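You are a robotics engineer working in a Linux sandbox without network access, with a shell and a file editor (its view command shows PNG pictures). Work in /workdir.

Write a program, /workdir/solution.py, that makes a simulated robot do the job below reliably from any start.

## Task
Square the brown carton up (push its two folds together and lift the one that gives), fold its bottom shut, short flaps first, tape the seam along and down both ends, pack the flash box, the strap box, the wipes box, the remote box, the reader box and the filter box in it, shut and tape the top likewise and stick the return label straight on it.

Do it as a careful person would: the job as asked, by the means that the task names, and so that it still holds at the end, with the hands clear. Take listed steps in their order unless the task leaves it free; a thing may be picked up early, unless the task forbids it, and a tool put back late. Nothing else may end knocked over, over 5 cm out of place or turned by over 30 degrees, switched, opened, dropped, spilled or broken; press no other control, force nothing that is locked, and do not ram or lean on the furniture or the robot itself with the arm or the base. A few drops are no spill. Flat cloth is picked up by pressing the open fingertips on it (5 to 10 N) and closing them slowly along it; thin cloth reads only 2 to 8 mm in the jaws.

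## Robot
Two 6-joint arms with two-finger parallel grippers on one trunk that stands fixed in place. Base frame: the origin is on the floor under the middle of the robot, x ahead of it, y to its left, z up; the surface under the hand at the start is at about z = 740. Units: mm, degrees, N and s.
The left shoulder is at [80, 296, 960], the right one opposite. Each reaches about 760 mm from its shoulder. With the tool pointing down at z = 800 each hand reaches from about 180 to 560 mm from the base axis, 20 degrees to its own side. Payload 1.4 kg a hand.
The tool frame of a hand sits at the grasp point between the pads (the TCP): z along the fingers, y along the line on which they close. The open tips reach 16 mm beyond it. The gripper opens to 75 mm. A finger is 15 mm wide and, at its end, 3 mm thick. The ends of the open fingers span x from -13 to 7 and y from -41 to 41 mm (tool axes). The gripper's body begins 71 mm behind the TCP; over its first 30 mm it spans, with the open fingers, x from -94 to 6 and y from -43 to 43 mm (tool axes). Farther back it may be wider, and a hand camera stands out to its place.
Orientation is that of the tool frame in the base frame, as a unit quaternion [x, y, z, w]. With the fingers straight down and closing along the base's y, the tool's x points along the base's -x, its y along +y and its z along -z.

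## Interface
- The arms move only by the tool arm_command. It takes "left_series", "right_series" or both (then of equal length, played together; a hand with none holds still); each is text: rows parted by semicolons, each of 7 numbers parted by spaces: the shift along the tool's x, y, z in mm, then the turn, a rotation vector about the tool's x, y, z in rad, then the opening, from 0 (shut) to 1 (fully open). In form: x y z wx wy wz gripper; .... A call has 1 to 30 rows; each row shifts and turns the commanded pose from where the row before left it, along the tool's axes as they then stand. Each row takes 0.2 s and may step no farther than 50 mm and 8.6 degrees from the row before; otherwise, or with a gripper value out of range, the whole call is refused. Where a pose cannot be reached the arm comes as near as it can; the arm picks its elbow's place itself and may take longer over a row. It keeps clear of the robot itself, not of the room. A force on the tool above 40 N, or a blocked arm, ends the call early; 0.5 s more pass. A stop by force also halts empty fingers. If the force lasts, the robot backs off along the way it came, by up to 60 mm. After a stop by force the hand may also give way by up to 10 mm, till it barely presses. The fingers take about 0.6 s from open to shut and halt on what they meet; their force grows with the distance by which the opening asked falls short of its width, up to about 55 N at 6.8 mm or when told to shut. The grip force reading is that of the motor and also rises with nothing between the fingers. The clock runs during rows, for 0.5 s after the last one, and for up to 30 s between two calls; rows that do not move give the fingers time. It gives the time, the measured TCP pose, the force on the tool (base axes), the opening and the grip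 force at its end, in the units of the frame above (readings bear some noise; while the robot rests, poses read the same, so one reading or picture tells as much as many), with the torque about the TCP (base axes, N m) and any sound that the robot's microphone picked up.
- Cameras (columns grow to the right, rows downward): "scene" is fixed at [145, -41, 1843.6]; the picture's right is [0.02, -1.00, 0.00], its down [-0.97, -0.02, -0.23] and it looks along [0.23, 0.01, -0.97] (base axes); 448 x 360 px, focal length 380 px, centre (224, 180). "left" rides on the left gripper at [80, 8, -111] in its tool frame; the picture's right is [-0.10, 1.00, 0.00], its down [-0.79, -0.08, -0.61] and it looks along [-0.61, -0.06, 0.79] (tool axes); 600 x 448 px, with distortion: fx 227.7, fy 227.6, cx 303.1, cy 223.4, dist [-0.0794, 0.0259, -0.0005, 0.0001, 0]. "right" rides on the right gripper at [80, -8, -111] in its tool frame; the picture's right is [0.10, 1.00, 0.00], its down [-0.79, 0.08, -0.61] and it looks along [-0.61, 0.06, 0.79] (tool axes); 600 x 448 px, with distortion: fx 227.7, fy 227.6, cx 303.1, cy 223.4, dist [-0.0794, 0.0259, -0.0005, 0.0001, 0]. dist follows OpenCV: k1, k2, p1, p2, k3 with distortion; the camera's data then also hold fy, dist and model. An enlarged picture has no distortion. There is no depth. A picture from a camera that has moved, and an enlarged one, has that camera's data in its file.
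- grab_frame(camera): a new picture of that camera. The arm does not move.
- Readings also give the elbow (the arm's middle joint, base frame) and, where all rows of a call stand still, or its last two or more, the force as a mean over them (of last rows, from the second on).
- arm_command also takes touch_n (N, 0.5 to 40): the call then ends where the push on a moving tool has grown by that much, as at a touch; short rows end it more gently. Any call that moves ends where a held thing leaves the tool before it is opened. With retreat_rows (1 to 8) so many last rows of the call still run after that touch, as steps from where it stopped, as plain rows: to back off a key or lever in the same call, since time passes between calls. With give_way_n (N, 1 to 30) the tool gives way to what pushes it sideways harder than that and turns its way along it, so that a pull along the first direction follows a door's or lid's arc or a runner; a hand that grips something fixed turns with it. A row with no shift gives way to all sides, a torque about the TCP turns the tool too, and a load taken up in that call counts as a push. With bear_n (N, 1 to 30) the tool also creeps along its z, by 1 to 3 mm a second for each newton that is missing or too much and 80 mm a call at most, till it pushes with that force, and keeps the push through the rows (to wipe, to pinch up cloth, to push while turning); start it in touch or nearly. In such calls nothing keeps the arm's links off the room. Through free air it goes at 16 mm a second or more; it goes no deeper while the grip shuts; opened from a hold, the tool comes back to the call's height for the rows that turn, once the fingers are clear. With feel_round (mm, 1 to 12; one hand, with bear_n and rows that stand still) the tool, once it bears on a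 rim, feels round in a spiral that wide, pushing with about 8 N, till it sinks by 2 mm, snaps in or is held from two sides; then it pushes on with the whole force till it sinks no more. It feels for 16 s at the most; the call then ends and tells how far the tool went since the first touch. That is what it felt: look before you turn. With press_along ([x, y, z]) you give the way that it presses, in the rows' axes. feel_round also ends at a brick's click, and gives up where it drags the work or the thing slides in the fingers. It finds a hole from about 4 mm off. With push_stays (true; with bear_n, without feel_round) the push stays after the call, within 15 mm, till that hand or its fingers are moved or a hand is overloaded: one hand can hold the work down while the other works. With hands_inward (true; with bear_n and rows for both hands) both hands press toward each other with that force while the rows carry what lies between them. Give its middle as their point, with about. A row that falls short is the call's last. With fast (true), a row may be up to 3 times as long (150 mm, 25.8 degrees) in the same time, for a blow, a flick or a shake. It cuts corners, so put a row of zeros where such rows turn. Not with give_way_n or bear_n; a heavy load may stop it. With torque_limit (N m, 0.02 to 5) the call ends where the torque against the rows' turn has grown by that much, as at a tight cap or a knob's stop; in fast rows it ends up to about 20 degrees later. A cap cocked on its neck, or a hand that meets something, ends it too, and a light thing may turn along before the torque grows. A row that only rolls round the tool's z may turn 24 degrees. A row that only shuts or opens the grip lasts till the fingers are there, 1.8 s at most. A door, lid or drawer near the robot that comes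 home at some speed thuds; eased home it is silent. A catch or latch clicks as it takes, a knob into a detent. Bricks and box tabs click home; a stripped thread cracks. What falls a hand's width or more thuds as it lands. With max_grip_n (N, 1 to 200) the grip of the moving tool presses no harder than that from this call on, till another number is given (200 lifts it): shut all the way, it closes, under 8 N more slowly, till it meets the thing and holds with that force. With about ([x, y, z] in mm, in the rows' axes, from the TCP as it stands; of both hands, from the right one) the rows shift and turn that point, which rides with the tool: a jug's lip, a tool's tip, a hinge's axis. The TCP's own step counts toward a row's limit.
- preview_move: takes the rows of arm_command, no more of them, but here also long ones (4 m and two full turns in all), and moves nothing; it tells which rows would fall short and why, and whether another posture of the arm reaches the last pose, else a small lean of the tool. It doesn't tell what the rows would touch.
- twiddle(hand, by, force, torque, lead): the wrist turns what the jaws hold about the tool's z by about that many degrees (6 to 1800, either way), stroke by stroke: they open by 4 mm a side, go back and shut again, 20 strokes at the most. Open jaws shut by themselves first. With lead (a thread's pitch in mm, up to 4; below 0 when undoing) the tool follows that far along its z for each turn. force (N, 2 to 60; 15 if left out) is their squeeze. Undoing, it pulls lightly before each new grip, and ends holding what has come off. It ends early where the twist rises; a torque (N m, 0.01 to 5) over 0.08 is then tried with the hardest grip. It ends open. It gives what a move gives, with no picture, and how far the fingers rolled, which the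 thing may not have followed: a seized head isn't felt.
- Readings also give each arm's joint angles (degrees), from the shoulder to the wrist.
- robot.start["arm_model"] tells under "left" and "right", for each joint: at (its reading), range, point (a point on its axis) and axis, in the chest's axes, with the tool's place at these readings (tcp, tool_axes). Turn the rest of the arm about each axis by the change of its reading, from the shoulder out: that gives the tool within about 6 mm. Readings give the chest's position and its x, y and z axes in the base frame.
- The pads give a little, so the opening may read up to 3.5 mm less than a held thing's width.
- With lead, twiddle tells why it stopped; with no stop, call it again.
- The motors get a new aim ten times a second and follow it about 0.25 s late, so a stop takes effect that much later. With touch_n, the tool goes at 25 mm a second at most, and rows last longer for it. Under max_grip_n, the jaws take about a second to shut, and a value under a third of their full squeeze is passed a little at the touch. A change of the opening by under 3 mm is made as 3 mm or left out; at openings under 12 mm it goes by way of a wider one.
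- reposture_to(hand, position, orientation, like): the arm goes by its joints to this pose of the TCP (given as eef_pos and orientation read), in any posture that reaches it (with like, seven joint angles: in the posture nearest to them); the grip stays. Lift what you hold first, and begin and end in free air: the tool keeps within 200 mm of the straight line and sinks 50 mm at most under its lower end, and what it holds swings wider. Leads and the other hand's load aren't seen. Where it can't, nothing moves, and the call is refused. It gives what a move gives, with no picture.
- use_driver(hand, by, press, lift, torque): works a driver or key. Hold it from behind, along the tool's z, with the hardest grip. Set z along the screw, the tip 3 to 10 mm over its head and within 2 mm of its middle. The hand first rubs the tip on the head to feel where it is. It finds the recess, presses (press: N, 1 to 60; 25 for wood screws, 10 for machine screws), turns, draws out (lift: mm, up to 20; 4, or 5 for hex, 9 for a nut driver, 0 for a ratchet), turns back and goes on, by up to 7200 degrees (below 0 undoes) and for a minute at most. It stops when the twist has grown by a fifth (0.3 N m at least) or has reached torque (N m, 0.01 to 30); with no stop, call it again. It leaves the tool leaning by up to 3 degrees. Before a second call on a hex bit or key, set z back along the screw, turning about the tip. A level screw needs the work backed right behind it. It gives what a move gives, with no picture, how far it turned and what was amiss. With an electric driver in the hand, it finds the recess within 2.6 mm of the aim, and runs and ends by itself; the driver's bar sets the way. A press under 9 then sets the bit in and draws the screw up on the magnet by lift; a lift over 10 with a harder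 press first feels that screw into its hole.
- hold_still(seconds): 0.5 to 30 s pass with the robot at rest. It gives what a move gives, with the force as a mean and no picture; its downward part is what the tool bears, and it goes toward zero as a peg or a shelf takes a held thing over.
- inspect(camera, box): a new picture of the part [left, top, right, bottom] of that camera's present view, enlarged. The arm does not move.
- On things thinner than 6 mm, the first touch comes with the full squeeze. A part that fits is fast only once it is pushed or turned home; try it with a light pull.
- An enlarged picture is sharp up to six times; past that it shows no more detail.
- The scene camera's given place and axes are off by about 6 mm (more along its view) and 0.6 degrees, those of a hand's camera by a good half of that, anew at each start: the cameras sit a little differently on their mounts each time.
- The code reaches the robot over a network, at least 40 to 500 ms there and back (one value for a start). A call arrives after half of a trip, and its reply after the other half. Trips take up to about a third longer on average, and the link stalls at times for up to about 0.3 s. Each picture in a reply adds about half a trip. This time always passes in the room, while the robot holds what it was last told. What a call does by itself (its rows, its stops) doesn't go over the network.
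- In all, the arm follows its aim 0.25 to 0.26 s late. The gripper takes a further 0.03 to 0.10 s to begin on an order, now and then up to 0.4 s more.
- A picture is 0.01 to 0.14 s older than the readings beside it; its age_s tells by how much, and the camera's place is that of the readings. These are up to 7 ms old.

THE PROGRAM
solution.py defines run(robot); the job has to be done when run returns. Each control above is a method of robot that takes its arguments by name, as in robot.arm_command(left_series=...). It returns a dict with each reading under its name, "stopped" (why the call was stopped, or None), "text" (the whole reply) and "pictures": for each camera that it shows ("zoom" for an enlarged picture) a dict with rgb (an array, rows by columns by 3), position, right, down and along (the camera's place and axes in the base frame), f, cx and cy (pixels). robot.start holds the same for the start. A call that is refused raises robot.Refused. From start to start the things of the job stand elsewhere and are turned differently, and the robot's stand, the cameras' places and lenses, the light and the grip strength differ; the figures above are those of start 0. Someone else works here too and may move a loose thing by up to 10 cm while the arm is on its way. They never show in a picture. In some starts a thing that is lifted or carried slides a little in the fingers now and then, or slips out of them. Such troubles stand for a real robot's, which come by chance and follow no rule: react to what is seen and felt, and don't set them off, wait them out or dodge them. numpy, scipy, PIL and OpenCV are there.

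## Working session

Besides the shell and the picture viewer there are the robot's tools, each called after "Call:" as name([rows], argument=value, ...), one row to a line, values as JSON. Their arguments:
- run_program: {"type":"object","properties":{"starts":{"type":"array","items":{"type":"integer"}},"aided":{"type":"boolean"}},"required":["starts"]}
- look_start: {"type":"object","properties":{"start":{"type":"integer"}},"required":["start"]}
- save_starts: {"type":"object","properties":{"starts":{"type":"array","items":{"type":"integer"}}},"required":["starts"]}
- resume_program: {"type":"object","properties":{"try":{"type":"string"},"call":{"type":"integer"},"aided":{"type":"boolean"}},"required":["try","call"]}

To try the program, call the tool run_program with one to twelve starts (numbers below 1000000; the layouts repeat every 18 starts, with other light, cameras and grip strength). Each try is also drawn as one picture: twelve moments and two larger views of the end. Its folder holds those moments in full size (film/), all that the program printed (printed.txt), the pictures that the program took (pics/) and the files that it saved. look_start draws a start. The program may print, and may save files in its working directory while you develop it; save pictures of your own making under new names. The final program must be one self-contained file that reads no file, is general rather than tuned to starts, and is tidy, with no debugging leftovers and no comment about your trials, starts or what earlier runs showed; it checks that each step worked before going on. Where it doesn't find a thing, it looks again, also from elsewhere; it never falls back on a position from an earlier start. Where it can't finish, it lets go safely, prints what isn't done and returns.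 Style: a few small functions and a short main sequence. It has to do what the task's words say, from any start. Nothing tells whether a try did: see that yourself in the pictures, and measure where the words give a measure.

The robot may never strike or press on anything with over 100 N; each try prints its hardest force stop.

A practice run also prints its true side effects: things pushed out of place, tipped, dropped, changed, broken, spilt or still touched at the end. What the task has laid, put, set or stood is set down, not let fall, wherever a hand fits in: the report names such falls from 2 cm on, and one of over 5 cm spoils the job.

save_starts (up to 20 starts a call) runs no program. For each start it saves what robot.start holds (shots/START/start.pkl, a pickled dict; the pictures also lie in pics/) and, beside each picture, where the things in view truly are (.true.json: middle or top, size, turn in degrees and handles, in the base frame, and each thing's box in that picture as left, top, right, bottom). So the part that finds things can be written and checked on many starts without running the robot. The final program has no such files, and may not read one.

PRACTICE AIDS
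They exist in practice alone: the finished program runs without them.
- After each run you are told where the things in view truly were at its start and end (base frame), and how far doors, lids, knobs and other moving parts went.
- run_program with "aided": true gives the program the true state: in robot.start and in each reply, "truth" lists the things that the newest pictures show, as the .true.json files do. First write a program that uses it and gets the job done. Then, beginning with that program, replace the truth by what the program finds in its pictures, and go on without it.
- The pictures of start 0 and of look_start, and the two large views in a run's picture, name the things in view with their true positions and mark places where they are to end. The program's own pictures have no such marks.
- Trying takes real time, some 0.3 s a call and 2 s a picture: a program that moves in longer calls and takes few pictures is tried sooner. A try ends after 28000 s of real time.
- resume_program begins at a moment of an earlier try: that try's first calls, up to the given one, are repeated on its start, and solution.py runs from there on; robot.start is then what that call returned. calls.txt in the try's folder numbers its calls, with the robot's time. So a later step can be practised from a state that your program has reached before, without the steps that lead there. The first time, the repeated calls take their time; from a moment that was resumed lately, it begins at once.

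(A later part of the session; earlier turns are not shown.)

Call:
run_program(starts=[53,118,119,30,123,124,125,126,127,128,129,130], aided=true)

```text
start 53: the program ran to its end; ended at 1648 s after 845 calls; force stops 0; side effects: none; picture: runs/141_start53/film.png
truly, at the start (base frame, mm): brown carton middle [371.0, 156.0, 742.0], turned -94.0 degrees; flash box middle [522.0, 470.0, 764.0], turned -86.0 degrees; brown carton inside top [326.0, 159.0, 818.0], turned -94.0 degrees; strap box middle [529.0, 380.0, 760.0], turned -86.0 degrees; wipes box middle [318.0, 454.0, 758.0], turned -86.0 degrees; remote box middle [317.0, 364.0, 757.0], turned -86.0 degrees; reader box middle [419.0, 372.0, 755.0], turned -86.0 degrees; filter box middle [417.0, 462.0, 754.0], turned -86.0 degrees; return label middle [423.0, -415.0, 815.0], turned -67.0 degrees; brown carton back bottom flap middle [272.0, 12.0, 751.0], turned to 0.0 degrees (shut 90.0, open 0.0); brown carton back wall middle [361.0, 6.0, 751.0], turned to 178.0 degrees (shut 90.0, open 0.0); brown carton front bottom flap middle [282.0, 162.0, 742.0], turned to 0.0 degrees (shut 90.0, open 0.0); brown carton left bottom flap middle [288.0, 197.0, 748.0], turned to 0.0 degrees (shut 90.0, open 0.0); brown carton left wall middle [373.0, 191.0, 748.0], turned to 2.0 degrees (shut 90.0, open 0.0); brown carton back top flap middle [449.0, 0.0, 751.0], turned to 0.0 degrees (shut 90.0, open 0.0); brown carton front top flap middle [459.0, 150.0, 742.0], turned to 0.0 degrees (shut 90.0, open 0.0)
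truly, at the end (base frame, mm): brown carton middle [366.0, 120.0, 792.0], turned 23.0 degrees; return label middle [400.0, 25.0, 846.0], turned -63.0 degrees
truly, parts that move: brown carton back bottom flap turns from 90 (shut) to 0 (open) degrees: 0 at the start, 0 to 90.3 on the way, 90 at the end; brown carton back wall turns from 90 (shut) to 0 (open) degrees: 178 at the start, 45 to 178 on the way, 89.3 at the end; brown carton front bottom flap turns from 90 (shut) to 0 (open) degrees: 0 at the start, 0 to 90.4 on the way, 90 at the end; brown carton left bottom flap turns from 90 (shut) to 0 (open) degrees: 0 at the start, 0 to 144.2 on the way, 89.7 at the end; brown carton left wall turns from 90 (shut) to 0 (open) degrees: 2 at the start, 2 to 109.2 on the way, 90.7 at the end; brown carton back top flap turns from 90 (shut) to 0 (open) degrees: 0 at the start, -0.8 to 90.5 on the way, 90 at the end; brown carton front top flap turns from 90 (shut) to 0 (open) degrees: 0 at the start, -1.4 to 90.3 on the way, 89.6 at the end; brown carton left top flap turns from 90 (shut) to 0 (open) degrees: 0 at the start, 0 to 109.1 on the way, 89.7 at the end

start 118: the program ran to its end; ended at 1375 s after 799 calls; force stops 0; side effects: none; picture: runs/141_start118/film.png
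truly, at the start (base frame, mm): brown carton middle [409.0, 175.0, 742.0], turned -71.0 degrees; flash box middle [580.0, 514.0, 764.0], turned -90.0 degrees; brown carton inside top [367.0, 161.0, 818.0], turned -71.0 degrees; strap box middle [580.0, 424.0, 760.0], turned -90.0 degrees; wipes box middle [375.0, 514.0, 758.0], turned -90.0 degrees; remote box middle [367.0, 424.0, 757.0], turned -90.0 degrees; reader box middle [470.0, 424.0, 755.0], turned -90.0 degrees; filter box middle [475.0, 514.0, 754.0], turned -90.0 degrees; return label middle [576.0, -346.0, 815.0], turned -118.0 degrees; brown carton back bottom flap middle [375.0, 4.0, 751.0], turned to 0.0 degrees (shut 90.0, open 0.0); brown carton front bottom flap middle [325.0, 146.0, 742.0], turned to 0.0 degrees (shut 90.0, open 0.0); brown carton left bottom flap middle [317.0, 180.0, 748.0], turned to 0.0 degrees (shut 90.0, open 0.0); brown carton left wall middle [397.0, 208.0, 748.0], turned to 2.0 degrees (shut 90.0, open 0.0); brown carton back wall middle [459.0, 34.0, 751.0], turned to 178.0 degrees (shut 90.0, open 0.0); loan tray middle [475.0, 470.0, 746.0], turned -90.0 degrees; brown carton left top flap middle [477.0, 237.0, 748.0], turned to 0.0 degrees (shut 90.0, open 0.0)
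truly, at the end (base frame, mm): brown carton middle [372.0, 135.0, 792.0], turned 25.0 degrees; return label middle [407.0, 41.0, 845.0], turned -60.0 degrees; loan tray middle [475.0, 470.0, 746.0], turned -90.0 degrees
truly, parts that move: brown carton back bottom flap turns from 90 (shut) to 0 (open) degrees: 0 at the start, -0.1 to 90.4 on the way, 90 at the end; brown carton front bottom flap turns from 90 (shut) to 0 (open) degrees: 0 at the start, 0 to 90.4 on the way, 90 at the end; brown carton left bottom flap turns from 90 (shut) to 0 (open) degrees: 0 at the start, 0 to 144.7 on the way, 89.7 at the end; brown carton left wall turns from 90 (shut) to 0 (open) degrees: 2 at the start, 2 to 112.9 on the way, 87.8 at the end; brown carton back wall turns from 90 (shut) to 0 (open) degrees: 178 at the start, 45 to 178 on the way, 92.2 at the end; brown carton left top flap turns from 90 (shut) to 0 (open) degrees: 0 at the start, -1.4 to 109.2 on the way, 89.8 at the end; brown carton back top flap turns from 90 (shut) to 0 (open) degrees: 0 at the start, -1.5 to 90.4 on the way, 90.1 at the end; brown carton front top flap turns from 90 (shut) to 0 (open) degrees: 0 at the start, -0.6 to 90.4 on the way, 90.1 at the end

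start 119: the program ran to its end; ended at 1571 s after 782 calls; force stops 0; side effects: none; picture: runs/141_start119/film.png
truly, at the start (base frame, mm): brown carton middle [514.0, 215.0, 742.0], turned -68.0 degrees; flash box middle [635.0, 508.0, 764.0], turned -91.0 degrees; brown carton inside top [473.0, 198.0, 818.0], turned -68.0 degrees; strap box middle [634.0, 418.0, 760.0], turned -91.0 degrees; wipes box middle [430.0, 511.0, 758.0], turned -91.0 degrees; remote box middle [421.0, 422.0, 757.0], turned -91.0 degrees; reader box middle [524.0, 420.0, 755.0], turned -91.0 degrees; filter box middle [530.0, 510.0, 754.0], turned -91.0 degrees; return label middle [624.0, -329.0, 815.0], turned -89.0 degrees; brown carton back bottom flap middle [489.0, 42.0, 751.0], turned to 0.0 degrees (shut 90.0, open 0.0); brown carton front bottom flap middle [432.0, 181.0, 742.0], turned to 0.0 degrees (shut 90.0, open 0.0); brown carton left bottom flap middle [422.0, 215.0, 748.0], turned to 0.0 degrees (shut 90.0, open 0.0); brown carton right bottom flap middle [506.0, 11.0, 744.0], turned to -0.0 degrees (shut 90.0, open 0.0); brown carton back wall middle [571.0, 76.0, 751.0], turned to 178.0 degrees (shut 90.0, open 0.0); red tape gun middle [514.0, -129.0, 769.0], turned 7.0 degrees; brown carton left wall middle [501.0, 247.0, 748.0], turned to 2.0 degrees (shut 90.0, open 0.0)
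truly, at the end (base frame, mm): brown carton middle [419.0, 128.0, 792.0], turned 18.0 degrees; return label middle [441.0, 24.0, 845.0], turned -73.0 degrees
truly, parts that move: brown carton back bottom flap turns from 90 (shut) to 0 (open) degrees: 0 at the start, 0 to 90.4 on the way, 90 at the end; brown carton front bottom flap turns from 90 (shut) to 0 (open) degrees: 0 at the start, 0 to 90.5 on the way, 90 at the end; brown carton left bottom flap turns from 90 (shut) to 0 (open) degrees: 0 at the start, 0 to 143.4 on the way, 89.7 at the end; brown carton right bottom flap turns from 90 (shut) to 0 (open) degrees: -0 at the start, -0 to 145.4 on the way, 89.7 at the end; brown carton back wall turns from 90 (shut) to 0 (open) degrees: 178 at the start, 45 to 178 on the way, 91.8 at the end; brown carton left wall turns from 90 (shut) to 0 (open) degrees: 2 at the start, 2 to 112 on the way, 88.2 at the end; brown carton left top flap turns from 90 (shut) to 0 (open) degrees: 0 at the start, 0 to 109.1 on the way, 89.9 at the end; brown carton front top flap turns from 90 (shut) to 0 (open) degrees: 0 at the start, -2.1 to 90.3 on the way, 90.2 at the end

start 30: the program ran to its end; ended at 1768 s after 903 calls; force stops 0; side effects: none; picture: runs/141_start30/film.png
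truly, at the start (base frame, mm): brown carton middle [397.0, 62.0, 742.0], turned -71.0 degrees; flash box middle [584.0, 364.0, 764.0], turned -90.0 degrees; brown carton inside top [355.0, 47.0, 818.0], turned -71.0 degrees; strap box middle [584.0, 274.0, 760.0], turned -90.0 degrees; wipes box middle [379.0, 365.0, 758.0], turned -90.0 degrees; remote box middle [371.0, 275.0, 757.0], turned -90.0 degrees; reader box middle [474.0, 274.0, 755.0], turned -90.0 degrees; filter box middle [479.0, 364.0, 754.0], turned -90.0 degrees; return label middle [549.0, -477.0, 815.0], turned -111.0 degrees; brown carton front bottom flap middle [313.0, 33.0, 742.0], turned to 0.0 degrees (shut 90.0, open 0.0); brown carton left bottom flap middle [305.0, 67.0, 748.0], turned to 0.0 degrees (shut 90.0, open 0.0); brown carton back bottom flap middle [362.0, -109.0, 751.0], turned to 0.0 degrees (shut 90.0, open 0.0); brown carton left wall middle [385.0, 95.0, 748.0], turned to 2.0 degrees (shut 90.0, open 0.0); brown carton back wall middle [446.0, -80.0, 751.0], turned to 178.0 degrees (shut 90.0, open 0.0); brown carton left top flap middle [466.0, 123.0, 748.0], turned to 0.0 degrees (shut 90.0, open 0.0); brown carton front top flap middle [481.0, 91.0, 742.0], turned to 0.0 degrees (shut 90.0, open 0.0)
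truly, at the end (base frame, mm): brown carton middle [385.0, 94.0, 792.0], turned 22.0 degrees; return label middle [300.0, -94.0, 740.0], turned -157.0 degrees
truly, parts that move: brown carton front bottom flap turns from 90 (shut) to 0 (open) degrees: 0 at the start, 0 to 90.4 on the way, 90 at the end; brown carton left bottom flap turns from 90 (shut) to 0 (open) degrees: 0 at the start, 0 to 146.3 on the way, 89.7 at the end; brown carton back bottom flap turns from 90 (shut) to 0 (open) degrees: 0 at the start, 0 to 90.3 on the way, 90 at the end; brown carton left wall turns from 90 (shut) to 0 (open) degrees: 2 at the start, 2 to 112.9 on the way, 89.2 at the end; brown carton back wall turns from 90 (shut) to 0 (open) degrees: 178 at the start, 45 to 178 on the way, 90.8 at the end; brown carton left top flap turns from 90 (shut) to 0 (open) degrees: 0 at the start, -1.5 to 109.2 on the way, 90 at the end; brown carton front top flap turns from 90 (shut) to 0 (open) degrees: 0 at the start, -2.2 to 90.3 on the way, 90.3 at the end; brown carton back top flap turns from 90 (shut) to 0 (open) degrees: 0 at the start, -0.7 to 90.9 on the way, 90.1 at the end

start 123: the program ran to its end; ended at 1556 s after 820 calls; force stops 0; side effects: none; picture: runs/141_start123/film.png
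truly, at the start (base frame, mm): brown carton middle [391.0, 107.0, 742.0], turned -99.0 degrees; flash box middle [488.0, 411.0, 764.0], turned -93.0 degrees; brown carton inside top [347.0, 114.0, 818.0], turned -99.0 degrees; strap box middle [484.0, 321.0, 760.0], turned -93.0 degrees; wipes box middle [283.0, 421.0, 758.0], turned -93.0 degrees; remote box middle [271.0, 331.0, 757.0], turned -93.0 degrees; reader box middle [374.0, 326.0, 755.0], turned -93.0 degrees; filter box middle [383.0, 416.0, 754.0], turned -93.0 degrees; return label middle [363.0, -450.0, 815.0], turned -80.0 degrees; brown carton back bottom flap middle [281.0, -27.0, 751.0], turned to 0.0 degrees (shut 90.0, open 0.0); brown carton back wall middle [368.0, -41.0, 751.0], turned to 178.0 degrees (shut 90.0, open 0.0); loan tray middle [381.0, 372.0, 746.0], turned -93.0 degrees; brown carton front bottom flap middle [303.0, 121.0, 742.0], turned to 0.0 degrees (shut 90.0, open 0.0); brown carton left bottom flap middle [312.0, 155.0, 748.0], turned to 0.0 degrees (shut 90.0, open 0.0); brown carton left wall middle [396.0, 142.0, 748.0], turned to 2.0 degrees (shut 90.0, open 0.0); brown carton back top flap middle [456.0, -54.0, 751.0], turned to 0.0 degrees (shut 90.0, open 0.0)
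truly, at the end (base frame, mm): brown carton middle [385.0, 97.0, 792.0], turned 22.0 degrees; return label middle [407.0, -8.0, 846.0], turned -69.0 degrees; label feeder middle [389.0, -445.0, 777.0], turned -80.0 degrees; loan tray middle [381.0, 372.0, 746.0], turned -93.0 degrees; red tape gun middle [384.0, -236.0, 769.0], turned 12.0 degrees
truly, parts that move: brown carton back bottom flap turns from 90 (shut) to 0 (open) degrees: 0 at the start, -0.4 to 90.4 on the way, 90 at the end; brown carton back wall turns from 90 (shut) to 0 (open) degrees: 178 at the start, 45 to 178 on the way, 92 at the end; brown carton front bottom flap turns from 90 (shut) to 0 (open) degrees: 0 at the start, -0.2 to 90.4 on the way, 90 at the end; brown carton left bottom flap turns from 90 (shut) to 0 (open) degrees: 0 at the start, 0 to 146.1 on the way, 89.7 at the end; brown carton left wall turns from 90 (shut) to 0 (open) degrees: 2 at the start, 2 to 110 on the way, 88 at the end; brown carton back top flap turns from 90 (shut) to 0 (open) degrees: 0 at the start, -0.6 to 90.4 on the way, 90 at the end; brown carton front top flap turns from 90 (shut) to 0 (open) degrees: 0 at the start, -1.9 to 90.3 on the way, 89.5 at the end; brown carton left top flap turns from 90 (shut) to 0 (open) degrees: 0 at the start, 0 to 109.1 on the way, 89.7 at the end

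start 124: the program ran to its end; ended at 1624 s after 824 calls; force stops 0; side effects: none; picture: runs/141_start124/film.png
truly, at the start (base frame, mm): brown carton middle [500.0, 48.0, 742.0], turned -92.0 degrees; flash box middle [553.0, 377.0, 764.0], turned -85.0 degrees; brown carton inside top [455.0, 49.0, 818.0], turned -92.0 degrees; strap box middle [562.0, 287.0, 760.0], turned -85.0 degrees; wipes box middle [349.0, 358.0, 758.0], turned -85.0 degrees; remote box middle [350.0, 267.0, 757.0], turned -85.0 degrees; reader box middle [452.0, 277.0, 755.0], turned -85.0 degrees; filter box middle [449.0, 367.0, 754.0], turned -85.0 degrees; return label middle [540.0, -485.0, 815.0], turned -71.0 degrees; loan tray middle [453.0, 323.0, 746.0], turned -85.0 degrees; brown carton back bottom flap middle [407.0, -100.0, 751.0], turned to 0.0 degrees (shut 90.0, open 0.0); brown carton front bottom flap middle [411.0, 50.0, 742.0], turned to 0.0 degrees (shut 90.0, open 0.0); brown carton left bottom flap middle [416.0, 85.0, 748.0], turned to 0.0 degrees (shut 90.0, open 0.0); brown carton back wall middle [496.0, -102.0, 751.0], turned to 178.0 degrees (shut 90.0, open 0.0); brown carton left wall middle [501.0, 83.0, 748.0], turned to 2.0 degrees (shut 90.0, open 0.0); brown carton back top flap middle [585.0, -104.0, 751.0], turned to 0.0 degrees (shut 90.0, open 0.0)
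truly, at the end (base frame, mm): brown carton middle [390.0, 92.0, 792.0], turned 16.0 degrees; return label middle [410.0, -18.0, 845.0], turned -75.0 degrees; loan tray middle [453.0, 323.0, 746.0], turned -85.0 degrees
truly, parts that move: brown carton back bottom flap turns from 90 (shut) to 0 (open) degrees: 0 at the start, 0 to 90.4 on the way, 90 at the end; brown carton front bottom flap turns from 90 (shut) to 0 (open) degrees: 0 at the start, 0 to 90.6 on the way, 90 at the end; brown carton left bottom flap turns from 90 (shut) to 0 (open) degrees: 0 at the start, 0 to 140.7 on the way, 89.7 at the end; brown carton back wall turns from 90 (shut) to 0 (open) degrees: 178 at the start, 45 to 178 on the way, 90.2 at the end; brown carton left wall turns from 90 (shut) to 0 (open) degrees: 2 at the start, 2 to 112.7 on the way, 89.8 at the end; brown carton back top flap turns from 90 (shut) to 0 (open) degrees: 0 at the start, -1 to 90.6 on the way, 90.2 at the end; brown carton front top flap turns from 90 (shut) to 0 (open) degrees: 0 at the start, -1.7 to 90.3 on the way, 90.2 at the end; brown carton left top flap turns from 90 (shut) to 0 (open) degrees: 0 at the start, -0.8 to 109 on the way, 89.9 at the end

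start 125: the program ran to its end; ended at 1393 s after 768 calls; force stops 0; side effects: none; picture: runs/141_start125/film.png
truly, at the start (base frame, mm): brown carton middle [371.0, 156.0, 742.0], turned -94.0 degrees; flash box middle [522.0, 470.0, 764.0], turned -86.0 degrees; brown carton inside top [326.0, 159.0, 818.0], turned -94.0 degrees; strap box middle [529.0, 380.0, 760.0], turned -86.0 degrees; wipes box middle [318.0, 454.0, 758.0], turned -86.0 degrees; remote box middle [317.0, 364.0, 757.0], turned -86.0 degrees; reader box middle [419.0, 372.0, 755.0], turned -86.0 degrees; filter box middle [417.0, 462.0, 754.0], turned -86.0 degrees; return label middle [423.0, -415.0, 815.0], turned -67.0 degrees; brown carton back bottom flap middle [272.0, 12.0, 751.0], turned to 0.0 degrees (shut 90.0, open 0.0); brown carton back wall middle [361.0, 6.0, 751.0], turned to 178.0 degrees (shut 90.0, open 0.0); brown carton front bottom flap middle [282.0, 162.0, 742.0], turned to 0.0 degrees (shut 90.0, open 0.0); brown carton left bottom flap middle [288.0, 197.0, 748.0], turned to 0.0 degrees (shut 90.0, open 0.0); brown carton back top flap middle [449.0, 0.0, 751.0], turned to 0.0 degrees (shut 90.0, open 0.0); brown carton left wall middle [373.0, 191.0, 748.0], turned to 2.0 degrees (shut 90.0, open 0.0); loan tray middle [421.0, 418.0, 746.0], turned -86.0 degrees
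truly, at the end (base frame, mm): brown carton middle [362.0, 112.0, 792.0], turned 23.0 degrees; return label middle [392.0, 13.0, 845.0], turned -65.0 degrees; loan tray middle [421.0, 418.0, 746.0], turned -86.0 degrees; label feeder middle [447.0, -405.0, 777.0], turned -67.0 degrees
truly, parts that move: brown carton back bottom flap turns from 90 (shut) to 0 (open) degrees: 0 at the start, -0.3 to 90.3 on the way, 90 at the end; brown carton back wall turns from 90 (shut) to 0 (open) degrees: 178 at the start, 45 to 178 on the way, 92.3 at the end; brown carton front bottom flap turns from 90 (shut) to 0 (open) degrees: 0 at the start, 0 to 90.4 on the way, 90 at the end; brown carton left bottom flap turns from 90 (shut) to 0 (open) degrees: 0 at the start, 0 to 146.2 on the way, 89.7 at the end; brown carton back top flap turns from 90 (shut) to 0 (open) degrees: 0 at the start, -1.5 to 90.4 on the way, 90.1 at the end; brown carton left wall turns from 90 (shut) to 0 (open) degrees: 2 at the start, 2 to 110.2 on the way, 87.7 at the end; brown carton front top flap turns from 90 (shut) to 0 (open) degrees: 0 at the start, -1.5 to 90.3 on the way, 90.2 at the end; brown carton left top flap turns from 90 (shut) to 0 (open) degrees: 0 at the start, -1.5 to 109.1 on the way, 89.8 at the end

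start 126: the program ran to its end; ended at 1438 s after 765 calls; force stops 0; side effects: none; picture: runs/141_start126/film.png
truly, at the start (base frame, mm): brown carton middle [400.0, 5.0, 742.0], turned -90.0 degrees; flash box middle [530.0, 314.0, 764.0], turned -90.0 degrees; brown carton inside top [355.0, 5.0, 818.0], turned -90.0 degrees; strap box middle [530.0, 224.0, 760.0], turned -90.0 degrees; wipes box middle [325.0, 314.0, 758.0], turned -90.0 degrees; remote box middle [317.0, 224.0, 757.0], turned -90.0 degrees; reader box middle [420.0, 224.0, 755.0], turned -90.0 degrees; filter box middle [425.0, 314.0, 754.0], turned -90.0 degrees; return label middle [474.0, -510.0, 815.0], turned -90.0 degrees; brown carton back bottom flap middle [311.0, -145.0, 751.0], turned to 0.0 degrees (shut 90.0, open 0.0); loan tray middle [425.0, 270.0, 746.0], turned -90.0 degrees; brown carton front bottom flap middle [311.0, 5.0, 742.0], turned to 0.0 degrees (shut 90.0, open 0.0); brown carton left bottom flap middle [315.0, 40.0, 748.0], turned to 0.0 degrees (shut 90.0, open 0.0); brown carton back wall middle [400.0, -145.0, 751.0], turned to 178.0 degrees (shut 90.0, open 0.0); brown carton left wall middle [400.0, 40.0, 748.0], turned to 2.0 degrees (shut 90.0, open 0.0); brown carton back top flap middle [489.0, -145.0, 751.0], turned to 0.0 degrees (shut 90.0, open 0.0)
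truly, at the end (base frame, mm): brown carton middle [398.0, 87.0, 792.0], turned 20.0 degrees; return label middle [430.0, -10.0, 845.0], turned -69.0 degrees; red tape gun middle [433.0, -355.0, 769.0], turned 10.0 degrees; label feeder middle [500.0, -510.0, 777.0], turned -90.0 degrees; loan tray middle [425.0, 270.0, 746.0], turned -90.0 degrees
truly, parts that move: brown carton back bottom flap turns from 90 (shut) to 0 (open) degrees: 0 at the start, -0.4 to 90.4 on the way, 90 at the end; brown carton front bottom flap turns from 90 (shut) to 0 (open) degrees: 0 at the start, -0.9 to 90.4 on the way, 90 at the end; brown carton left bottom flap turns from 90 (shut) to 0 (open) degrees: 0 at the start, 0 to 145.8 on the way, 89.7 at the end; brown carton back wall turns from 90 (shut) to 0 (open) degrees: 178 at the start, 45 to 178 on the way, 92.4 at the end; brown carton left wall turns from 90 (shut) to 0 (open) degrees: 2 at the start, 2 to 110.6 on the way, 87.6 at the end; brown carton back top flap turns from 90 (shut) to 0 (open) degrees: 0 at the start, -0.8 to 90.4 on the way, 90.1 at the end; brown carton front top flap turns from 90 (shut) to 0 (open) degrees: 0 at the start, -1.8 to 90.3 on the way, 90.2 at the end; brown carton left top flap turns from 90 (shut) to 0 (open) degrees: 0 at the start, 0 to 109.1 on the way, 89.9 at the end

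start 127: the program ran to its end; ended at 1435 s after 819 calls; force stops 0; side effects: none; picture: runs/141_start127/film.png
truly, at the start (base frame, mm): brown carton middle [300.0, 104.0, 742.0], turned -57.0 degrees; flash box middle [505.0, 409.0, 764.0], turned -94.0 degrees; brown carton inside top [263.0, 79.0, 818.0], turned -57.0 degrees; strap box middle [498.0, 320.0, 760.0], turned -94.0 degrees; wipes box middle [301.0, 425.0, 758.0], turned -94.0 degrees; remote box middle [286.0, 336.0, 757.0], turned -94.0 degrees; reader box middle [388.0, 328.0, 755.0], turned -94.0 degrees; filter box middle [400.0, 418.0, 754.0], turned -94.0 degrees; return label middle [478.0, -452.0, 815.0], turned -93.0 degrees; brown carton front bottom flap middle [226.0, 55.0, 742.0], turned to 0.0 degrees (shut 90.0, open 0.0); brown carton left bottom flap middle [210.0, 87.0, 748.0], turned to 0.0 degrees (shut 90.0, open 0.0); brown carton left wall middle [281.0, 133.0, 748.0], turned to 2.0 degrees (shut 90.0, open 0.0); brown carton back bottom flap middle [308.0, -70.0, 751.0], turned to 0.0 degrees (shut 90.0, open 0.0); loan tray middle [397.0, 374.0, 746.0], turned -94.0 degrees; brown carton back wall middle [382.0, -22.0, 751.0], turned to 178.0 degrees (shut 90.0, open 0.0); brown carton front top flap middle [375.0, 152.0, 742.0], turned to 0.0 degrees (shut 90.0, open 0.0)
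truly, at the end (base frame, mm): brown carton middle [380.0, 116.0, 792.0], turned 18.0 degrees; return label middle [403.0, 15.0, 845.0], turned -71.0 degrees; loan tray middle [397.0, 374.0, 746.0], turned -94.0 degrees; label feeder middle [504.0, -453.0, 777.0], turned -93.0 degrees; red tape gun middle [375.0, -206.0, 769.0], turned 5.0 degrees
truly, parts that move: brown carton front bottom flap turns from 90 (shut) to 0 (open) degrees: 0 at the start, 0 to 90.4 on the way, 90 at the end; brown carton left bottom flap turns from 90 (shut) to 0 (open) degrees: 0 at the start, 0 to 145 on the way, 89.7 at the end; brown carton left wall turns from 90 (shut) to 0 (open) degrees: 2 at the start, 2 to 108.6 on the way, 87.5 at the end; brown carton back bottom flap turns from 90 (shut) to 0 (open) degrees: 0 at the start, -0.1 to 90.3 on the way, 90 at the end; brown carton back wall turns from 90 (shut) to 0 (open) degrees: 178 at the start, 45 to 178 on the way, 92.5 at the end; brown carton front top flap turns from 90 (shut) to 0 (open) degrees: 0 at the start, -1.2 to 90.3 on the way, 90 at the end; brown carton left top flap turns from 90 (shut) to 0 (open) degrees: 0 at the start, 0 to 109.1 on the way, 89.7 at the end; brown carton back top flap turns from 90 (shut) to 0 (open) degrees: 0 at the start, -1.5 to 90.4 on the way, 90.1 at the end

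start 128: the program ran to its end; ended at 1658 s after 979 calls; force stops 0; side effects: none; picture: runs/141_start128/film.png
truly, at the start (base frame, mm): brown carton middle [422.0, 66.0, 742.0], turned -112.0 degrees; flash box middle [509.0, 360.0, 764.0], turned -89.0 degrees; brown carton inside top [381.0, 83.0, 818.0], turned -112.0 degrees; strap box middle [511.0, 270.0, 760.0], turned -89.0 degrees; wipes box middle [304.0, 357.0, 758.0], turned -89.0 degrees; remote box middle [298.0, 266.0, 757.0], turned -89.0 degrees; reader box middle [401.0, 268.0, 755.0], turned -89.0 degrees; filter box middle [404.0, 358.0, 754.0], turned -89.0 degrees; return label middle [491.0, -486.0, 815.0], turned -99.0 degrees; brown carton back bottom flap middle [283.0, -39.0, 751.0], turned to 0.0 degrees (shut 90.0, open 0.0); brown carton back wall middle [365.0, -73.0, 751.0], turned to 178.0 degrees (shut 90.0, open 0.0); loan tray middle [405.0, 314.0, 746.0], turned -89.0 degrees; brown carton front bottom flap middle [340.0, 100.0, 742.0], turned to 0.0 degrees (shut 90.0, open 0.0); brown carton left bottom flap middle [357.0, 131.0, 748.0], turned to 0.0 degrees (shut 90.0, open 0.0); brown carton back top flap middle [447.0, -106.0, 751.0], turned to 0.0 degrees (shut 90.0, open 0.0); brown carton left wall middle [435.0, 98.0, 748.0], turned to 2.0 degrees (shut 90.0, open 0.0)
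truly, at the end (base frame, mm): brown carton middle [382.0, 94.0, 792.0], turned 20.0 degrees; return label middle [459.0, -609.0, 740.0], turned -23.0 degrees
truly, parts that move: brown carton back bottom flap turns from 90 (shut) to 0 (open) degrees: 0 at the start, 0 to 90.4 on the way, 90 at the end; brown carton back wall turns from 90 (shut) to 0 (open) degrees: 178 at the start, 45 to 178 on the way, 89.8 at the end; brown carton front bottom flap turns from 90 (shut) to 0 (open) degrees: 0 at the start, 0 to 90.4 on the way, 90 at the end; brown carton left bottom flap turns from 90 (shut) to 0 (open) degrees: 0 at the start, 0 to 145.7 on the way, 89.7 at the end; brown carton back top flap turns from 90 (shut) to 0 (open) degrees: 0 at the start, -1.4 to 90.6 on the way, 90.1 at the end; brown carton left wall turns from 90 (shut) to 0 (open) degrees: 2 at the start, 2 to 107.7 on the way, 90.2 at the end; brown carton front top flap turns from 90 (shut) to 0 (open) degrees: 0 at the start, -1.3 to 90.3 on the way, 90.3 at the end; brown carton left top flap turns from 90 (shut) to 0 (open) degrees: 0 at the start, -0.6 to 109.1 on the way, 90 at the end

start 129: the program ran to its end; ended at 1360 s after 779 calls; force stops 0; side effects: none; picture: runs/141_start129/film.png
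truly, at the start (base frame, mm): flash box middle [448.0, 382.0, 764.0], turned 95.0 degrees; brown carton inside top [455.0, 205.0, 818.0], turned -90.0 degrees; strap box middle [439.0, 472.0, 760.0], turned 95.0 degrees; wipes box middle [652.0, 401.0, 758.0], turned 95.0 degrees; remote box middle [651.0, 492.0, 757.0], turned 95.0 degrees; reader box middle [549.0, 482.0, 755.0], turned 95.0 degrees; filter box middle [552.0, 392.0, 754.0], turned 95.0 degrees; return label middle [574.0, -310.0, 815.0], turned -90.0 degrees; brown carton back bottom flap middle [411.0, 55.0, 751.0], turned to 0.0 degrees (shut 90.0, open 0.0); brown carton left bottom flap middle [415.0, 240.0, 748.0], turned to 0.0 degrees (shut 90.0, open 0.0); brown carton front bottom flap middle [411.0, 205.0, 742.0], turned to 0.0 degrees (shut 90.0, open 0.0); brown carton left wall middle [500.0, 240.0, 748.0], turned to 2.0 degrees (shut 90.0, open 0.0); brown carton back wall middle [500.0, 55.0, 751.0], turned to 178.0 degrees (shut 90.0, open 0.0); loan tray middle [548.0, 436.0, 746.0], turned 95.0 degrees; brown carton left top flap middle [585.0, 240.0, 748.0], turned to 0.0 degrees (shut 90.0, open 0.0); brown carton front top flap middle [589.0, 205.0, 742.0], turned to 0.0 degrees (shut 90.0, open 0.0)
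truly, at the end (base frame, mm): brown carton middle [423.0, 102.0, 792.0], turned 14.0 degrees; return label middle [435.0, -1.0, 845.0], turned -77.0 degrees
truly, parts that move: brown carton back bottom flap turns from 90 (shut) to 0 (open) degrees: 0 at the start, -0.2 to 90.3 on the way, 90 at the end; brown carton left bottom flap turns from 90 (shut) to 0 (open) degrees: 0 at the start, 0 to 144.3 on the way, 89.7 at the end; brown carton front bottom flap turns from 90 (shut) to 0 (open) degrees: 0 at the start, 0 to 90.4 on the way, 90 at the end; brown carton left wall turns from 90 (shut) to 0 (open) degrees: 2 at the start, 2 to 114 on the way, 90 at the end; brown carton back wall turns from 90 (shut) to 0 (open) degrees: 178 at the start, 45 to 178 on the way, 90 at the end; brown carton left top flap turns from 90 (shut) to 0 (open) degrees: 0 at the start, -0.8 to 109.1 on the way, 89.8 at the end; brown carton front top flap turns from 90 (shut) to 0 (open) degrees: 0 at the start, -1.7 to 90.3 on the way, 90.1 at the end; brown carton back top flap turns from 90 (shut) to 0 (open) degrees: 0 at the start, -1.1 to 90.8 on the way, 90.2 at the end

start 130: the program ran to its end; ended at 1467 s after 812 calls; force stops 0; side effects: none; picture: runs/141_start130/film.png
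truly, at the start (base frame, mm): brown carton middle [455.0, 44.0, 742.0], turned -73.0 degrees; flash box middle [601.0, 347.0, 764.0], turned -86.0 degrees; brown carton inside top [413.0, 31.0, 818.0], turned -73.0 degrees; strap box middle [607.0, 257.0, 760.0], turned -86.0 degrees; wipes box middle [396.0, 333.0, 758.0], turned -86.0 degrees; remote box middle [394.0, 243.0, 757.0], turned -86.0 degrees; reader box middle [497.0, 250.0, 755.0], turned -86.0 degrees; filter box middle [496.0, 340.0, 754.0], turned -86.0 degrees; return label middle [566.0, -476.0, 815.0], turned -99.0 degrees; brown carton front bottom flap middle [370.0, 18.0, 742.0], turned to 0.0 degrees (shut 90.0, open 0.0); brown carton left bottom flap middle [364.0, 52.0, 748.0], turned to 0.0 degrees (shut 90.0, open 0.0); brown carton back bottom flap middle [415.0, -125.0, 751.0], turned to 0.0 degrees (shut 90.0, open 0.0); brown carton left wall middle [445.0, 78.0, 748.0], turned to 2.0 degrees (shut 90.0, open 0.0); brown carton back wall middle [500.0, -99.0, 751.0], turned to 178.0 degrees (shut 90.0, open 0.0); brown carton left top flap middle [526.0, 103.0, 748.0], turned to 0.0 degrees (shut 90.0, open 0.0); brown carton front top flap middle [540.0, 71.0, 742.0], turned to 0.0 degrees (shut 90.0, open 0.0)
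truly, at the end (base frame, mm): brown carton middle [422.0, 76.0, 792.0], turned 17.0 degrees; return label middle [446.0, -25.0, 845.0], turned -68.0 degrees; loan tray middle [499.0, 296.0, 746.0], turned -86.0 degrees
truly, parts that move: brown carton front bottom flap turns from 90 (shut) to 0 (open) degrees: 0 at the start, 0 to 90.4 on the way, 90 at the end; brown carton left bottom flap turns from 90 (shut) to 0 (open) degrees: 0 at the start, 0 to 145.6 on the way, 89.7 at the end; brown carton back bottom flap turns from 90 (shut) to 0 (open) degrees: 0 at the start, 0 to 90.4 on the way, 90 at the end; brown carton left wall turns from 90 (shut) to 0 (open) degrees: 2 at the start, 2 to 110.8 on the way, 87.8 at the end; brown carton back wall turns from 90 (shut) to 0 (open) degrees: 178 at the start, 45 to 178 on the way, 92.2 at the end; brown carton left top flap turns from 90 (shut) to 0 (open) degrees: 0 at the start, -1.5 to 109.1 on the way, 89.8 at the end; brown carton front top flap turns from 90 (shut) to 0 (open) degrees: 0 at the start, -0.8 to 90.4 on the way, 90.1 at the end; brown carton back top flap turns from 90 (shut) to 0 (open) degrees: 0 at the start, -0.2 to 90.4 on the way, 90.1 at the end
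```

```bash
cd /workdir; W=150 tools/sm 141; for s in 30 128; do echo "---- $s"; sed 's/  */ /g; s/ q\[/ [/' runs/141_start$s/log.txt | sed -n '/=== return_gun/,$p' | cut -c1-200 | head -48; done
```

```text
== 141_start118 last: stick_label call 799 t=1374.5 cpu 104 wall 1467 | 1.05 rej 10
 after pack2: MOVED@481 remote box [372. 513. 0.] [360.8 429. -0.5]
 after return_gun: MOVED@771 label feeder [563. -340. -28.] [567.2 -343.7 -28.5]
== 141_start119 last: stick_label call 782 t=1571.0 cpu 103 wall 1611 | 1.20 rej 5
 after turn_gun: #166 t=289.2 square l p[456. 306.3 742.3] e[0. 0. -0.] F[0.4 0.6 -1.8] w0.0 stopped in row 21 (right hand): the arm was blocked (hand
 after turn_gun: #166 t=289.2 square r p[531.5 156.5 912. ] e[-0. -0. 0.] F[0.6 -0.2 -0.8] w35.0 stopped in row 21 (right hand): the arm was blocked (
 after shut_top: LIMIT tape_top/seal left -2 [4.2 60.3 47.4 89.6 57.1 14.5]
== 141_start123 last: stick_label call 820 t=1555.8 cpu 109 wall 1573 | 1.08 rej 4
== 141_start124 last: stick_label call 824 t=1623.4 cpu 110 wall 1628 | 1.00 rej 14
 after pack0: MOVED@434 strap box [538. 349. 2.] [549.9 287.1 6. ]
== 141_start125 last: stick_label call 768 t=1393.2 cpu 101 wall 1427 | 0.89 rej 5
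== 141_start126 last: stick_label call 765 t=1437.6 cpu 101 wall 1485 | 0.90 rej 5
== 141_start127 last: stick_label call 819 t=1434.6 cpu 107 wall 1518 | 1.02 rej 5
== 141_start128 last: return_gun call 886 t=1522.7 cpu 123 wall 1562 | 0.95 rej 28
 after square: LIMIT approach/hover/travel left -69 [-19.7 106.8 -49. 117.5 61. 71.5]
 after square: LIMIT approach/hover/travel left -143 [-23.4 143.8 -123.5 180.3 58.2 94.4]
 after square: LIMIT approach/hover/travel right -53 [71.2 46.8 72.8 113.2 42.6 170.8]
 after square: LIMIT approach/hover/travel left -108 [-22.7 126.7 -87.6 149.8 60.6 84.1]
 after square: LIMIT approach/hover/travel right -42 [70.4 40.4 79.3 105. 44. 159.5]
 after true_up: FAIL expect:1684 < fold_short_flaps:1780 < shut_bottom:1954 < attempt:1997 the short flaps are not folded
 after flip_again: MOVED@471 flash box [493. 383. -2.] [504.5 363.9 2.2]
 after return_gun: FAIL take_label:1905 < attempt:1997 the label is still on its feeder
== 141_start129 last: stick_label call 779 t=1360.1 cpu 104 wall 1419 | 1.05 rej 6
== 141_start130 last: stick_label call 812 t=1466.9 cpu 114 wall 1523 | 0.92 rej 19
== 141_start30 last: return_gun call 766 t=1473.0 cpu 104 wall 1488 | 0.93 rej 35
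 after return_gun: FAIL take_label:1905 < attempt:1997 the label is still on its feeder
 after return_gun: FAIL find:1048 < approach:1580 < take_label:1902 < attempt:1997 the label feeder is not to be seen
 after return_gun: FAIL find:1048 < approach:1580 < take_label:1902 < attempt:1997 the label feeder is not to be seen
 after return_gun: EXC failed:144 < find:1048 < approach:1580 < take_label:1902 < attempt:1997 hooks.Enough: the label feeder is not to be seen
== 141_start53 last: stick_label call 845 t=1647.5 cpu 119 wall 1665 | 0.96 rej 32
---- 30
=== return_gun call 766 t=1473.0 cpu 104 wall 1488
@767 take_label/approach/find label feeder [548.5 -483.7 -21. ] off[-0.5 -6.7 0. ]
#768 t=1478.6 approach/hover/travel r p[484.2 -458.7 892. ] e[2.9 -0.8 2. ] F[-0.5 0.2 0.5] w34.0 [-27 16 146 -47 -5 89] 
@771 take_label/approach/find label feeder [547.5 -479.7 -21.5] off[-1.5 -2.7 -0.5]
#772 t=1481.9 take_label/approach r p[483.2 -452.3 890.2] e[2.7 0.9 0.2] F[0.8 -0.7 0.3] w34.0 [-26 16 148 -48 -4 90] 
#773 t=1486.6 take_label/approach r p[510.1 -464.6 816.7] e[1.7 -0.4 2.7] F[-0.1 0.2 -1.7] w34.0 [-26 39 140 -64 -4 90] 
#777 t=1490.3 take_label r p[513.1 -465.5 821.3] e[1.3 0.1 -2.3] F[0.5 -0.2 -0.3] w34.0 [-26 37 140 -61 -4 90] 
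#778 t=1491.4 take_label r p[513.8 -465.9 823.3] e[2. -0.3 -0.3] F[0.2 1.3 0.1] w0.1 [-26 37 140 -61 -3 90] 
#779 t=1496.2 take_label r p[508.7 -462.9 949.5] e[1.6 0.9 -4.1] F[-0.8 0.6 0.2] w0.1 [-26 8 136 -29 -3 90] 
FAIL take_label:1905 < attempt:1997 the label is still on its feeder
>> in[414. 23. 748.] 22.0
#783 t=1502.8 withdraw/rest/travel r p[168.6 -495. 970.7] e[3.4 1.7 -0.5] F[-0.8 1. -0.8] w0.1 [-59 -8 110 72 1 3] 
?785 take_label/approach/find label feeder rejected [547.5 -483.7 -19.8] ['0.97/0.68']
?786 approach/find/seek label feeder rejected [572.3 -534.1 78. ] ['0.95/0.73']
#787 t=1507.7 seek/rest/travel l p[-2.2 507.5 976. ] e[1.4 -5.7 2. ] F[0.8 0. -0.3] w0.0 [104 -10 111 73 -2 0] 
#788 t=1510.4 seek/rest/travel r p[ 1.6 -518.9 972.8] e[3.8 -0.1 1.6] F[0.1 0.2 -1.2] w0.1 [-104 -8 110 73 1 3] 
?790 approach/find/seek label feeder rejected [571.7 -532.1 78. ] ['0.95/0.73']
#791 t=1517.0 seek/hand_view/travel r p[426.7 -531.5 1020.5] e[-0.3 1. -0.7] F[-1.8 0.4 -1.8] w74.6 [-42 7 96 50 -13 108] 
?793 approach/find/seek label feeder rejected [602.7 -502.1 159. ] ['0.95/0.63', '0.95/0.32']
#794 t=1522.3 seek/hand_view/travel r p[421.6 -473. 1060. ] e[4.5 -0.8 -1.9] F[-0.4 0.6 -1.7] w74.6 [-27 2 88 57 8 66] 
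?796 approach/find/seek label feeder rejected [570.7 -528.1 78. ] ['0.95/0.73', '0.88/0.40']
#797 t=1528.8 seek/hand_view/travel r p[428.7 -631.1 1006.9] e[4. 2.9 2.1] F[-0.3 0. -0.6] w74.6 [-60 32 75 56 -45 100] 
?799 approach/find/seek label feeder rejected [568.2 -522.1 71.5] ['0.96/0.70', '0.94/0.36']
?800 approach/find/seek label feeder rejected [614.8 -557.7 174. ] ['0.87/0.75']
#801 t=1539.1 sweep/hand_view/travel l p[303.1 507.9 998.2] e[0.3 -2.7 0.1] F[-0.5 1.2 0.1] w75.0 [26 2 98 71 -13 83] 
#802 t=1541.0 sweep/hand_view/travel l p[370.4 442.4 1001.5] e[-2. -3.6 -2.3] F[-0.1 -0.5 0.2] w75.0 [10 5 96 71 -15 100] 
#805 t=1548.3 sweep/hand_view/travel l p[430.8 317.4 1002.7] e[-1.2 -3.9 -1.6] F[-1.6 -0.7 -1.6] w75.0 [10 21 73 74 14 -9] 
#808 t=1554.3 sweep/hand_view/travel l p[382.5 139.2 1058.8] e[2.9 -4. -1.8] F[1.1 0.4 0.4] w75.0 [-16 2 87 71 7 -94] 
#811 t=1561.1 sweep/rest/travel l p[-2. 509.4 977.5] e[1.5 -3.8 3.5] F[0.8 0.5 -0.5] w0.0 [104 -9 110 73 -1 0] 
#812 t=1567.2 sweep/hand_view/travel r p[425.1 -487.8 1014.5] e[4.9 -0.4 -2. ] F[0.8 0.1 -0.2] w74.6 [-16 19 75 68 14 -43] 
#815 t=1573.1 sweep/hand_view/travel r p[377.3 -363.3 1022.2] e[3.9 -0.2 -2.9] F[-1.8 -0.1 -0.5] w74.6 [-29 12 85 78 -26 37] 
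?817 approach/find/seek label feeder rejected [396.2 -406.5 -70.5] ['0.79/0.24']
#818 t=1578.2 sweep/hand_view/travel r p[397.9 -176.4 1022.9] e[2.1 1.4 0.6] F[-0.1 0.2 0.9] w74.6 [21 12 78 77 13 74] 
#821 t=1585.0 sweep/rest/travel r p[ 0.6 -518.1 973.6] e[2.8 0.6 2.4] F[0.4 -2. 0.5] w0.2 [-104 -8 110 73 1 3] 
FAIL find:1048 < approach:1580 < take_label:1902 < attempt:1997 the label feeder is not to be seen
>> bbf=90 btf=90 ftf=90 ltf=90 lw=89 rtf=92 in[414. 23. 748.] 22.0
#823 t=1588.0 withdraw/rest/travel l p[164.7 486.7 974.3] e[0.9 -4.5 0.3] F[1.1 0.2 1.1] w0.0 [58 -9 110 73 -2 -2] 
#824 t=1590.6 withdraw/rest/travel r p[169.3 -496.1 972.5] e[4.1 0.7 1.3] F[-0.8 0.2 0.1] w0.2 [-59 -8 110 73 1 3] 
?826 take_label/approach/find label feeder rejected [547.5 -483.7 -19.8] ['0.97/0.68']
?827 approach/find/seek label feeder rejected [572.2 -533.2 78.5] ['0.94/0.73']
#828 t=1595.6 seek/rest/travel l p[-1.5 507.2 977. ] e[2. -6. 3.] F[-0.1 -0.4 0.5] w0.0 [104 -10 111 73 -2 -1] 
#829 t=1598.2 seek/rest/travel r p[ 2.4 -518.1 974.3] e[4.5 0.7 3.1] F[0.8 -1.3 1. ] w0.2 [-104 -9 110 73 1 3] 
?831 approach/find/seek label feeder rejected [571.6 -532.3 77.8] ['0.94/0.73']
#832 t=1604.5 seek/hand_view/travel r p[489.7 -494.1 1052.2] e[1. -0.8 3.2] F[-2.3 1.4 -2.1] w75.0 [-34 31 51 80 -13 89] 
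?834 approach/find/seek label feeder rejected [546.5 -483.7 -19.5] ['0.93/0.66', '0.94/0.38']
#835 t=1614.2 seek/hand_view/travel r p[403.4 -334. 997.2] e[3.1 -0.2 -1.2] F[1.8 -0.4 -0.1] w75.0 [19 12 98 72 37 -84] 
?837 approach/find/seek label feeder rejected [548.5 -480.7 -20.5] ['0.96/0.64', '0.96/0.48']
#838 t=1620.5 seek/hand_view/travel r p[453.6 -498.2 1048.9] e[3.2 2.4 3.1] F[1.2 -1.6 0.4] w75.0 [-28 21 63 74 -16 -74] 
---- 128
=== return_gun call 886 t=1522.7 cpu 123 wall 1562
@887 take_label/approach/find label feeder [493.8 -486.8 -8.2] off[2.8 -0.8 0.8]
#888 t=1527.7 approach/hover/travel r p[422.4 -479. 892.1] e[-0.1 -2.5 2.1] F[0.1 0. 0.4] w33.9 [-43 12 149 -39 -29 75] 
@891 take_label/approach/find label feeder [488.8 -484.8 -9.5] off[-2.2 1.2 -0.5]
#892 t=1530.2 take_label/approach r p[416.6 -474. 888.8] e[-1.2 -1.1 -1.2] F[0.7 -0.8 -0.6] w33.9 [-43 11 151 -41 -28 76] 
#893 t=1534.7 take_label/approach r p[447.2 -476.8 819.3] e[-0.1 1.1 5.3] F[0.1 0.2 0.9] w33.9 [-39 35 146 -61 -25 78] 
#897 t=1537.4 take_label r p[449.7 -477.6 823. ] e[-1.2 0.9 -0.6] F[0.2 0.6 -1.1] w33.9 [-39 34 146 -59 -25 78] 
#898 t=1538.4 take_label r p[449.7 -478. 821.6] e[-1.2 0.5 -2. ] F[-1.9 -0.7 -0.5] w0.0 [-39 34 145 -58 -24 78] 
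#899 t=1543.0 take_label r p[446.5 -477.5 950. ] e[0.5 0.2 -3.6] F[1.2 -0.6 -0.7] w0.0 [-40 3 141 -23 -25 78] 
FAIL take_label:1905 < attempt:1997 the label is still on its feeder
>> in[408. 21. 748.] 20.0
#903 t=1546.9 withdraw/rest/travel l p[167.2 493.4 972. ] e[3.8 3.2 -1.3] F[0.5 1.1 0.5] w0.0 [59 -7 109 73 -1 -2] 
#904 t=1551.1 withdraw/rest/travel r p[163. -495.2 968.4] e[2.3 1.4 -1.6] F[0.6 -0.4 -0.3] w0.0 [-59 -8 110 74 2 3] 
?906 take_label/approach/find label feeder rejected [494.8 -490.3 -8.5] ['0.98/0.74']
@907 take_label/approach/find label feeder [512.8 -598.8 -21.5] off[347.8 -102.8 -51.5]
#908 t=1557.5 approach/hover/travel r p[446.3 -575. 893.2] e[0.6 -2.6 3.2] F[-0.8 0.1 1.2] w33.9 [-47 21 135 -38 -20 80] 
@913 take_label/approach/find label feeder [514.9 -578.5 36.5] off[40.9 2.5 29.5]
FAIL approach:1597 < take_label:1902 < attempt:1997 the label feeder cannot be reached
>> in[408. 21. 748.] 20.0
#915 t=1564.9 withdraw/rest/travel r p[163.7 -496.2 971.8] e[3. 0.4 1.9] F[1. -0.9 0.3] w0.0 [-59 -8 110 74 2 3] 
@918 take_label/approach/find label feeder [515.4 -559. 40.2] off[355.4 -71. 10.2]
LIMIT approach/hover/travel right -21 [-52.4 85.4 -1.1 102.2 -51. -2.9]
#919 t=1570.3 approach/hover/travel r p[459.7 -605.2 892.8] e[-0.7 0.3 2.8] F[-1.3 1.2 -0.4] w33.9 [-53 72 22 85 -51 3] 
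?924 approach/find/seek label feeder rejected [429.3 -662. -88.5] ['0.92/0.36', '0.93/0.72']
#925 t=1575.3 seek/rest/travel l p[ 2.9 515.8 975.2] e[6.9 3.6 1.9] F[1.6 0. 0.5] w0.0 [102 -8 109 73 -1 -3] 
#926 t=1579.0 seek/rest/travel r p[ -4. -520.6 972.8] e[2.8 -1.9 2.8] F[0.1 -1.8 1.2] w0.0 [-104 -8 109 75 2 3] 
@928 take_label/approach/find label feeder [527.4 -603. 72.2] off[68.4 6. 5.2]
FAIL approach:1597 < take_label:1902 < attempt:1997 the label feeder cannot be reached
>> in[408. 21. 748.] 20.0
#930 t=1583.0 withdraw/rest/travel l p[169. 494.4 973.2] e[5.6 4.3 -0.2] F[-0.1 0.9 0.5] w0.0 [58 -6 108 73 -1 -2] 
#931 t=1585.4 withdraw/rest/travel r p[160. -500. 970.7] e[-0.7 -3.4 0.7] F[0.4 -0.2 0.6] w0.0 [-60 -8 110 74 2 2] 
@933 take_label/approach/find label feeder [526.4 -603. 65.2] off[67.4 6. -1.8]
LIMIT approach/hover/travel right -72 [-26.5 108.6 -52. 124.1 43.9 -0.5]
#934 t=1590.6 approach/hover/travel r p[493.9 -667.9 888.8] e[-2.3 0.5 -1.2] F[3. -1.3 0.2] w33.9 [-26 69 25 64 44 -14] 
?937 take_label/approach/find label feeder rejected [476.4 -598.5 -8. ] ['0.97/0.74', '0.83/0.35']
?939 approach/find/seek label feeder rejected [464.4 -619.5 -46. ] ['0.95/0.72', '0.94/0.49']
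#940 t=1595.8 seek/rest/travel l p[-0.1 516.4 975.7] e[3.9 4.3 2.3] F[0.3 0.2 0.1] w0.0 [103 -8 109 73 -1 -2] 
LIMIT seek/rest/travel right -35 [-28.5 88.7 -15. 96.9 43.2 -6.8]
#941 t=1600.3 seek/rest/travel r p[ -7.9 -524.7 971.6] e[-1.2 -6.1 1.6] F[1. -0.3 -1.8] w0.0 [-104 -7 109 74 3 2] 
@943 take_label/approach/find label feeder [526.4 -603. 71.2] off[67.4 6. 4.2]
LIMIT approach/hover/travel right -51 [-22.6 102.1 -30.7 104.1 61.2 -5.9]
#944 t=1606.7 approach/hover/travel r p[500.7 -668.9 891.4] e[-2.5 2.3 1.4] F[-2.9 1.3 -0.5] w33.9 [-22 74 24 58 61 -21] 
?947 take_label/approach/find label feeder rejected [474.4 -582.5 59.8] ['0.98/0.60', '0.14/0.32']
?949 approach/find/seek label feeder rejected [478.4 -595. -2.5] ['0.95/0.76', '0.52/0.27']
LIMIT seek/rest/travel right -24 [-25. 87.9 -4.4 83.1 59.4 -13.2]
#950 t=1614.5 seek/rest/travel r p[ -5.2 -522.6 970.7] e[1.5 -4. 0.8] F[0.1 -0.9 1.2] w0.0 [-104 -8 110 74 3 3] 
@952 take_label/approach/find label feeder [526.4 -602.5 71.5] off[67.4 6.5 4.5]
LIMIT approach/hover/travel right -49 [-22.4 101.7 -29.4 102.9 62. -6.2]
```

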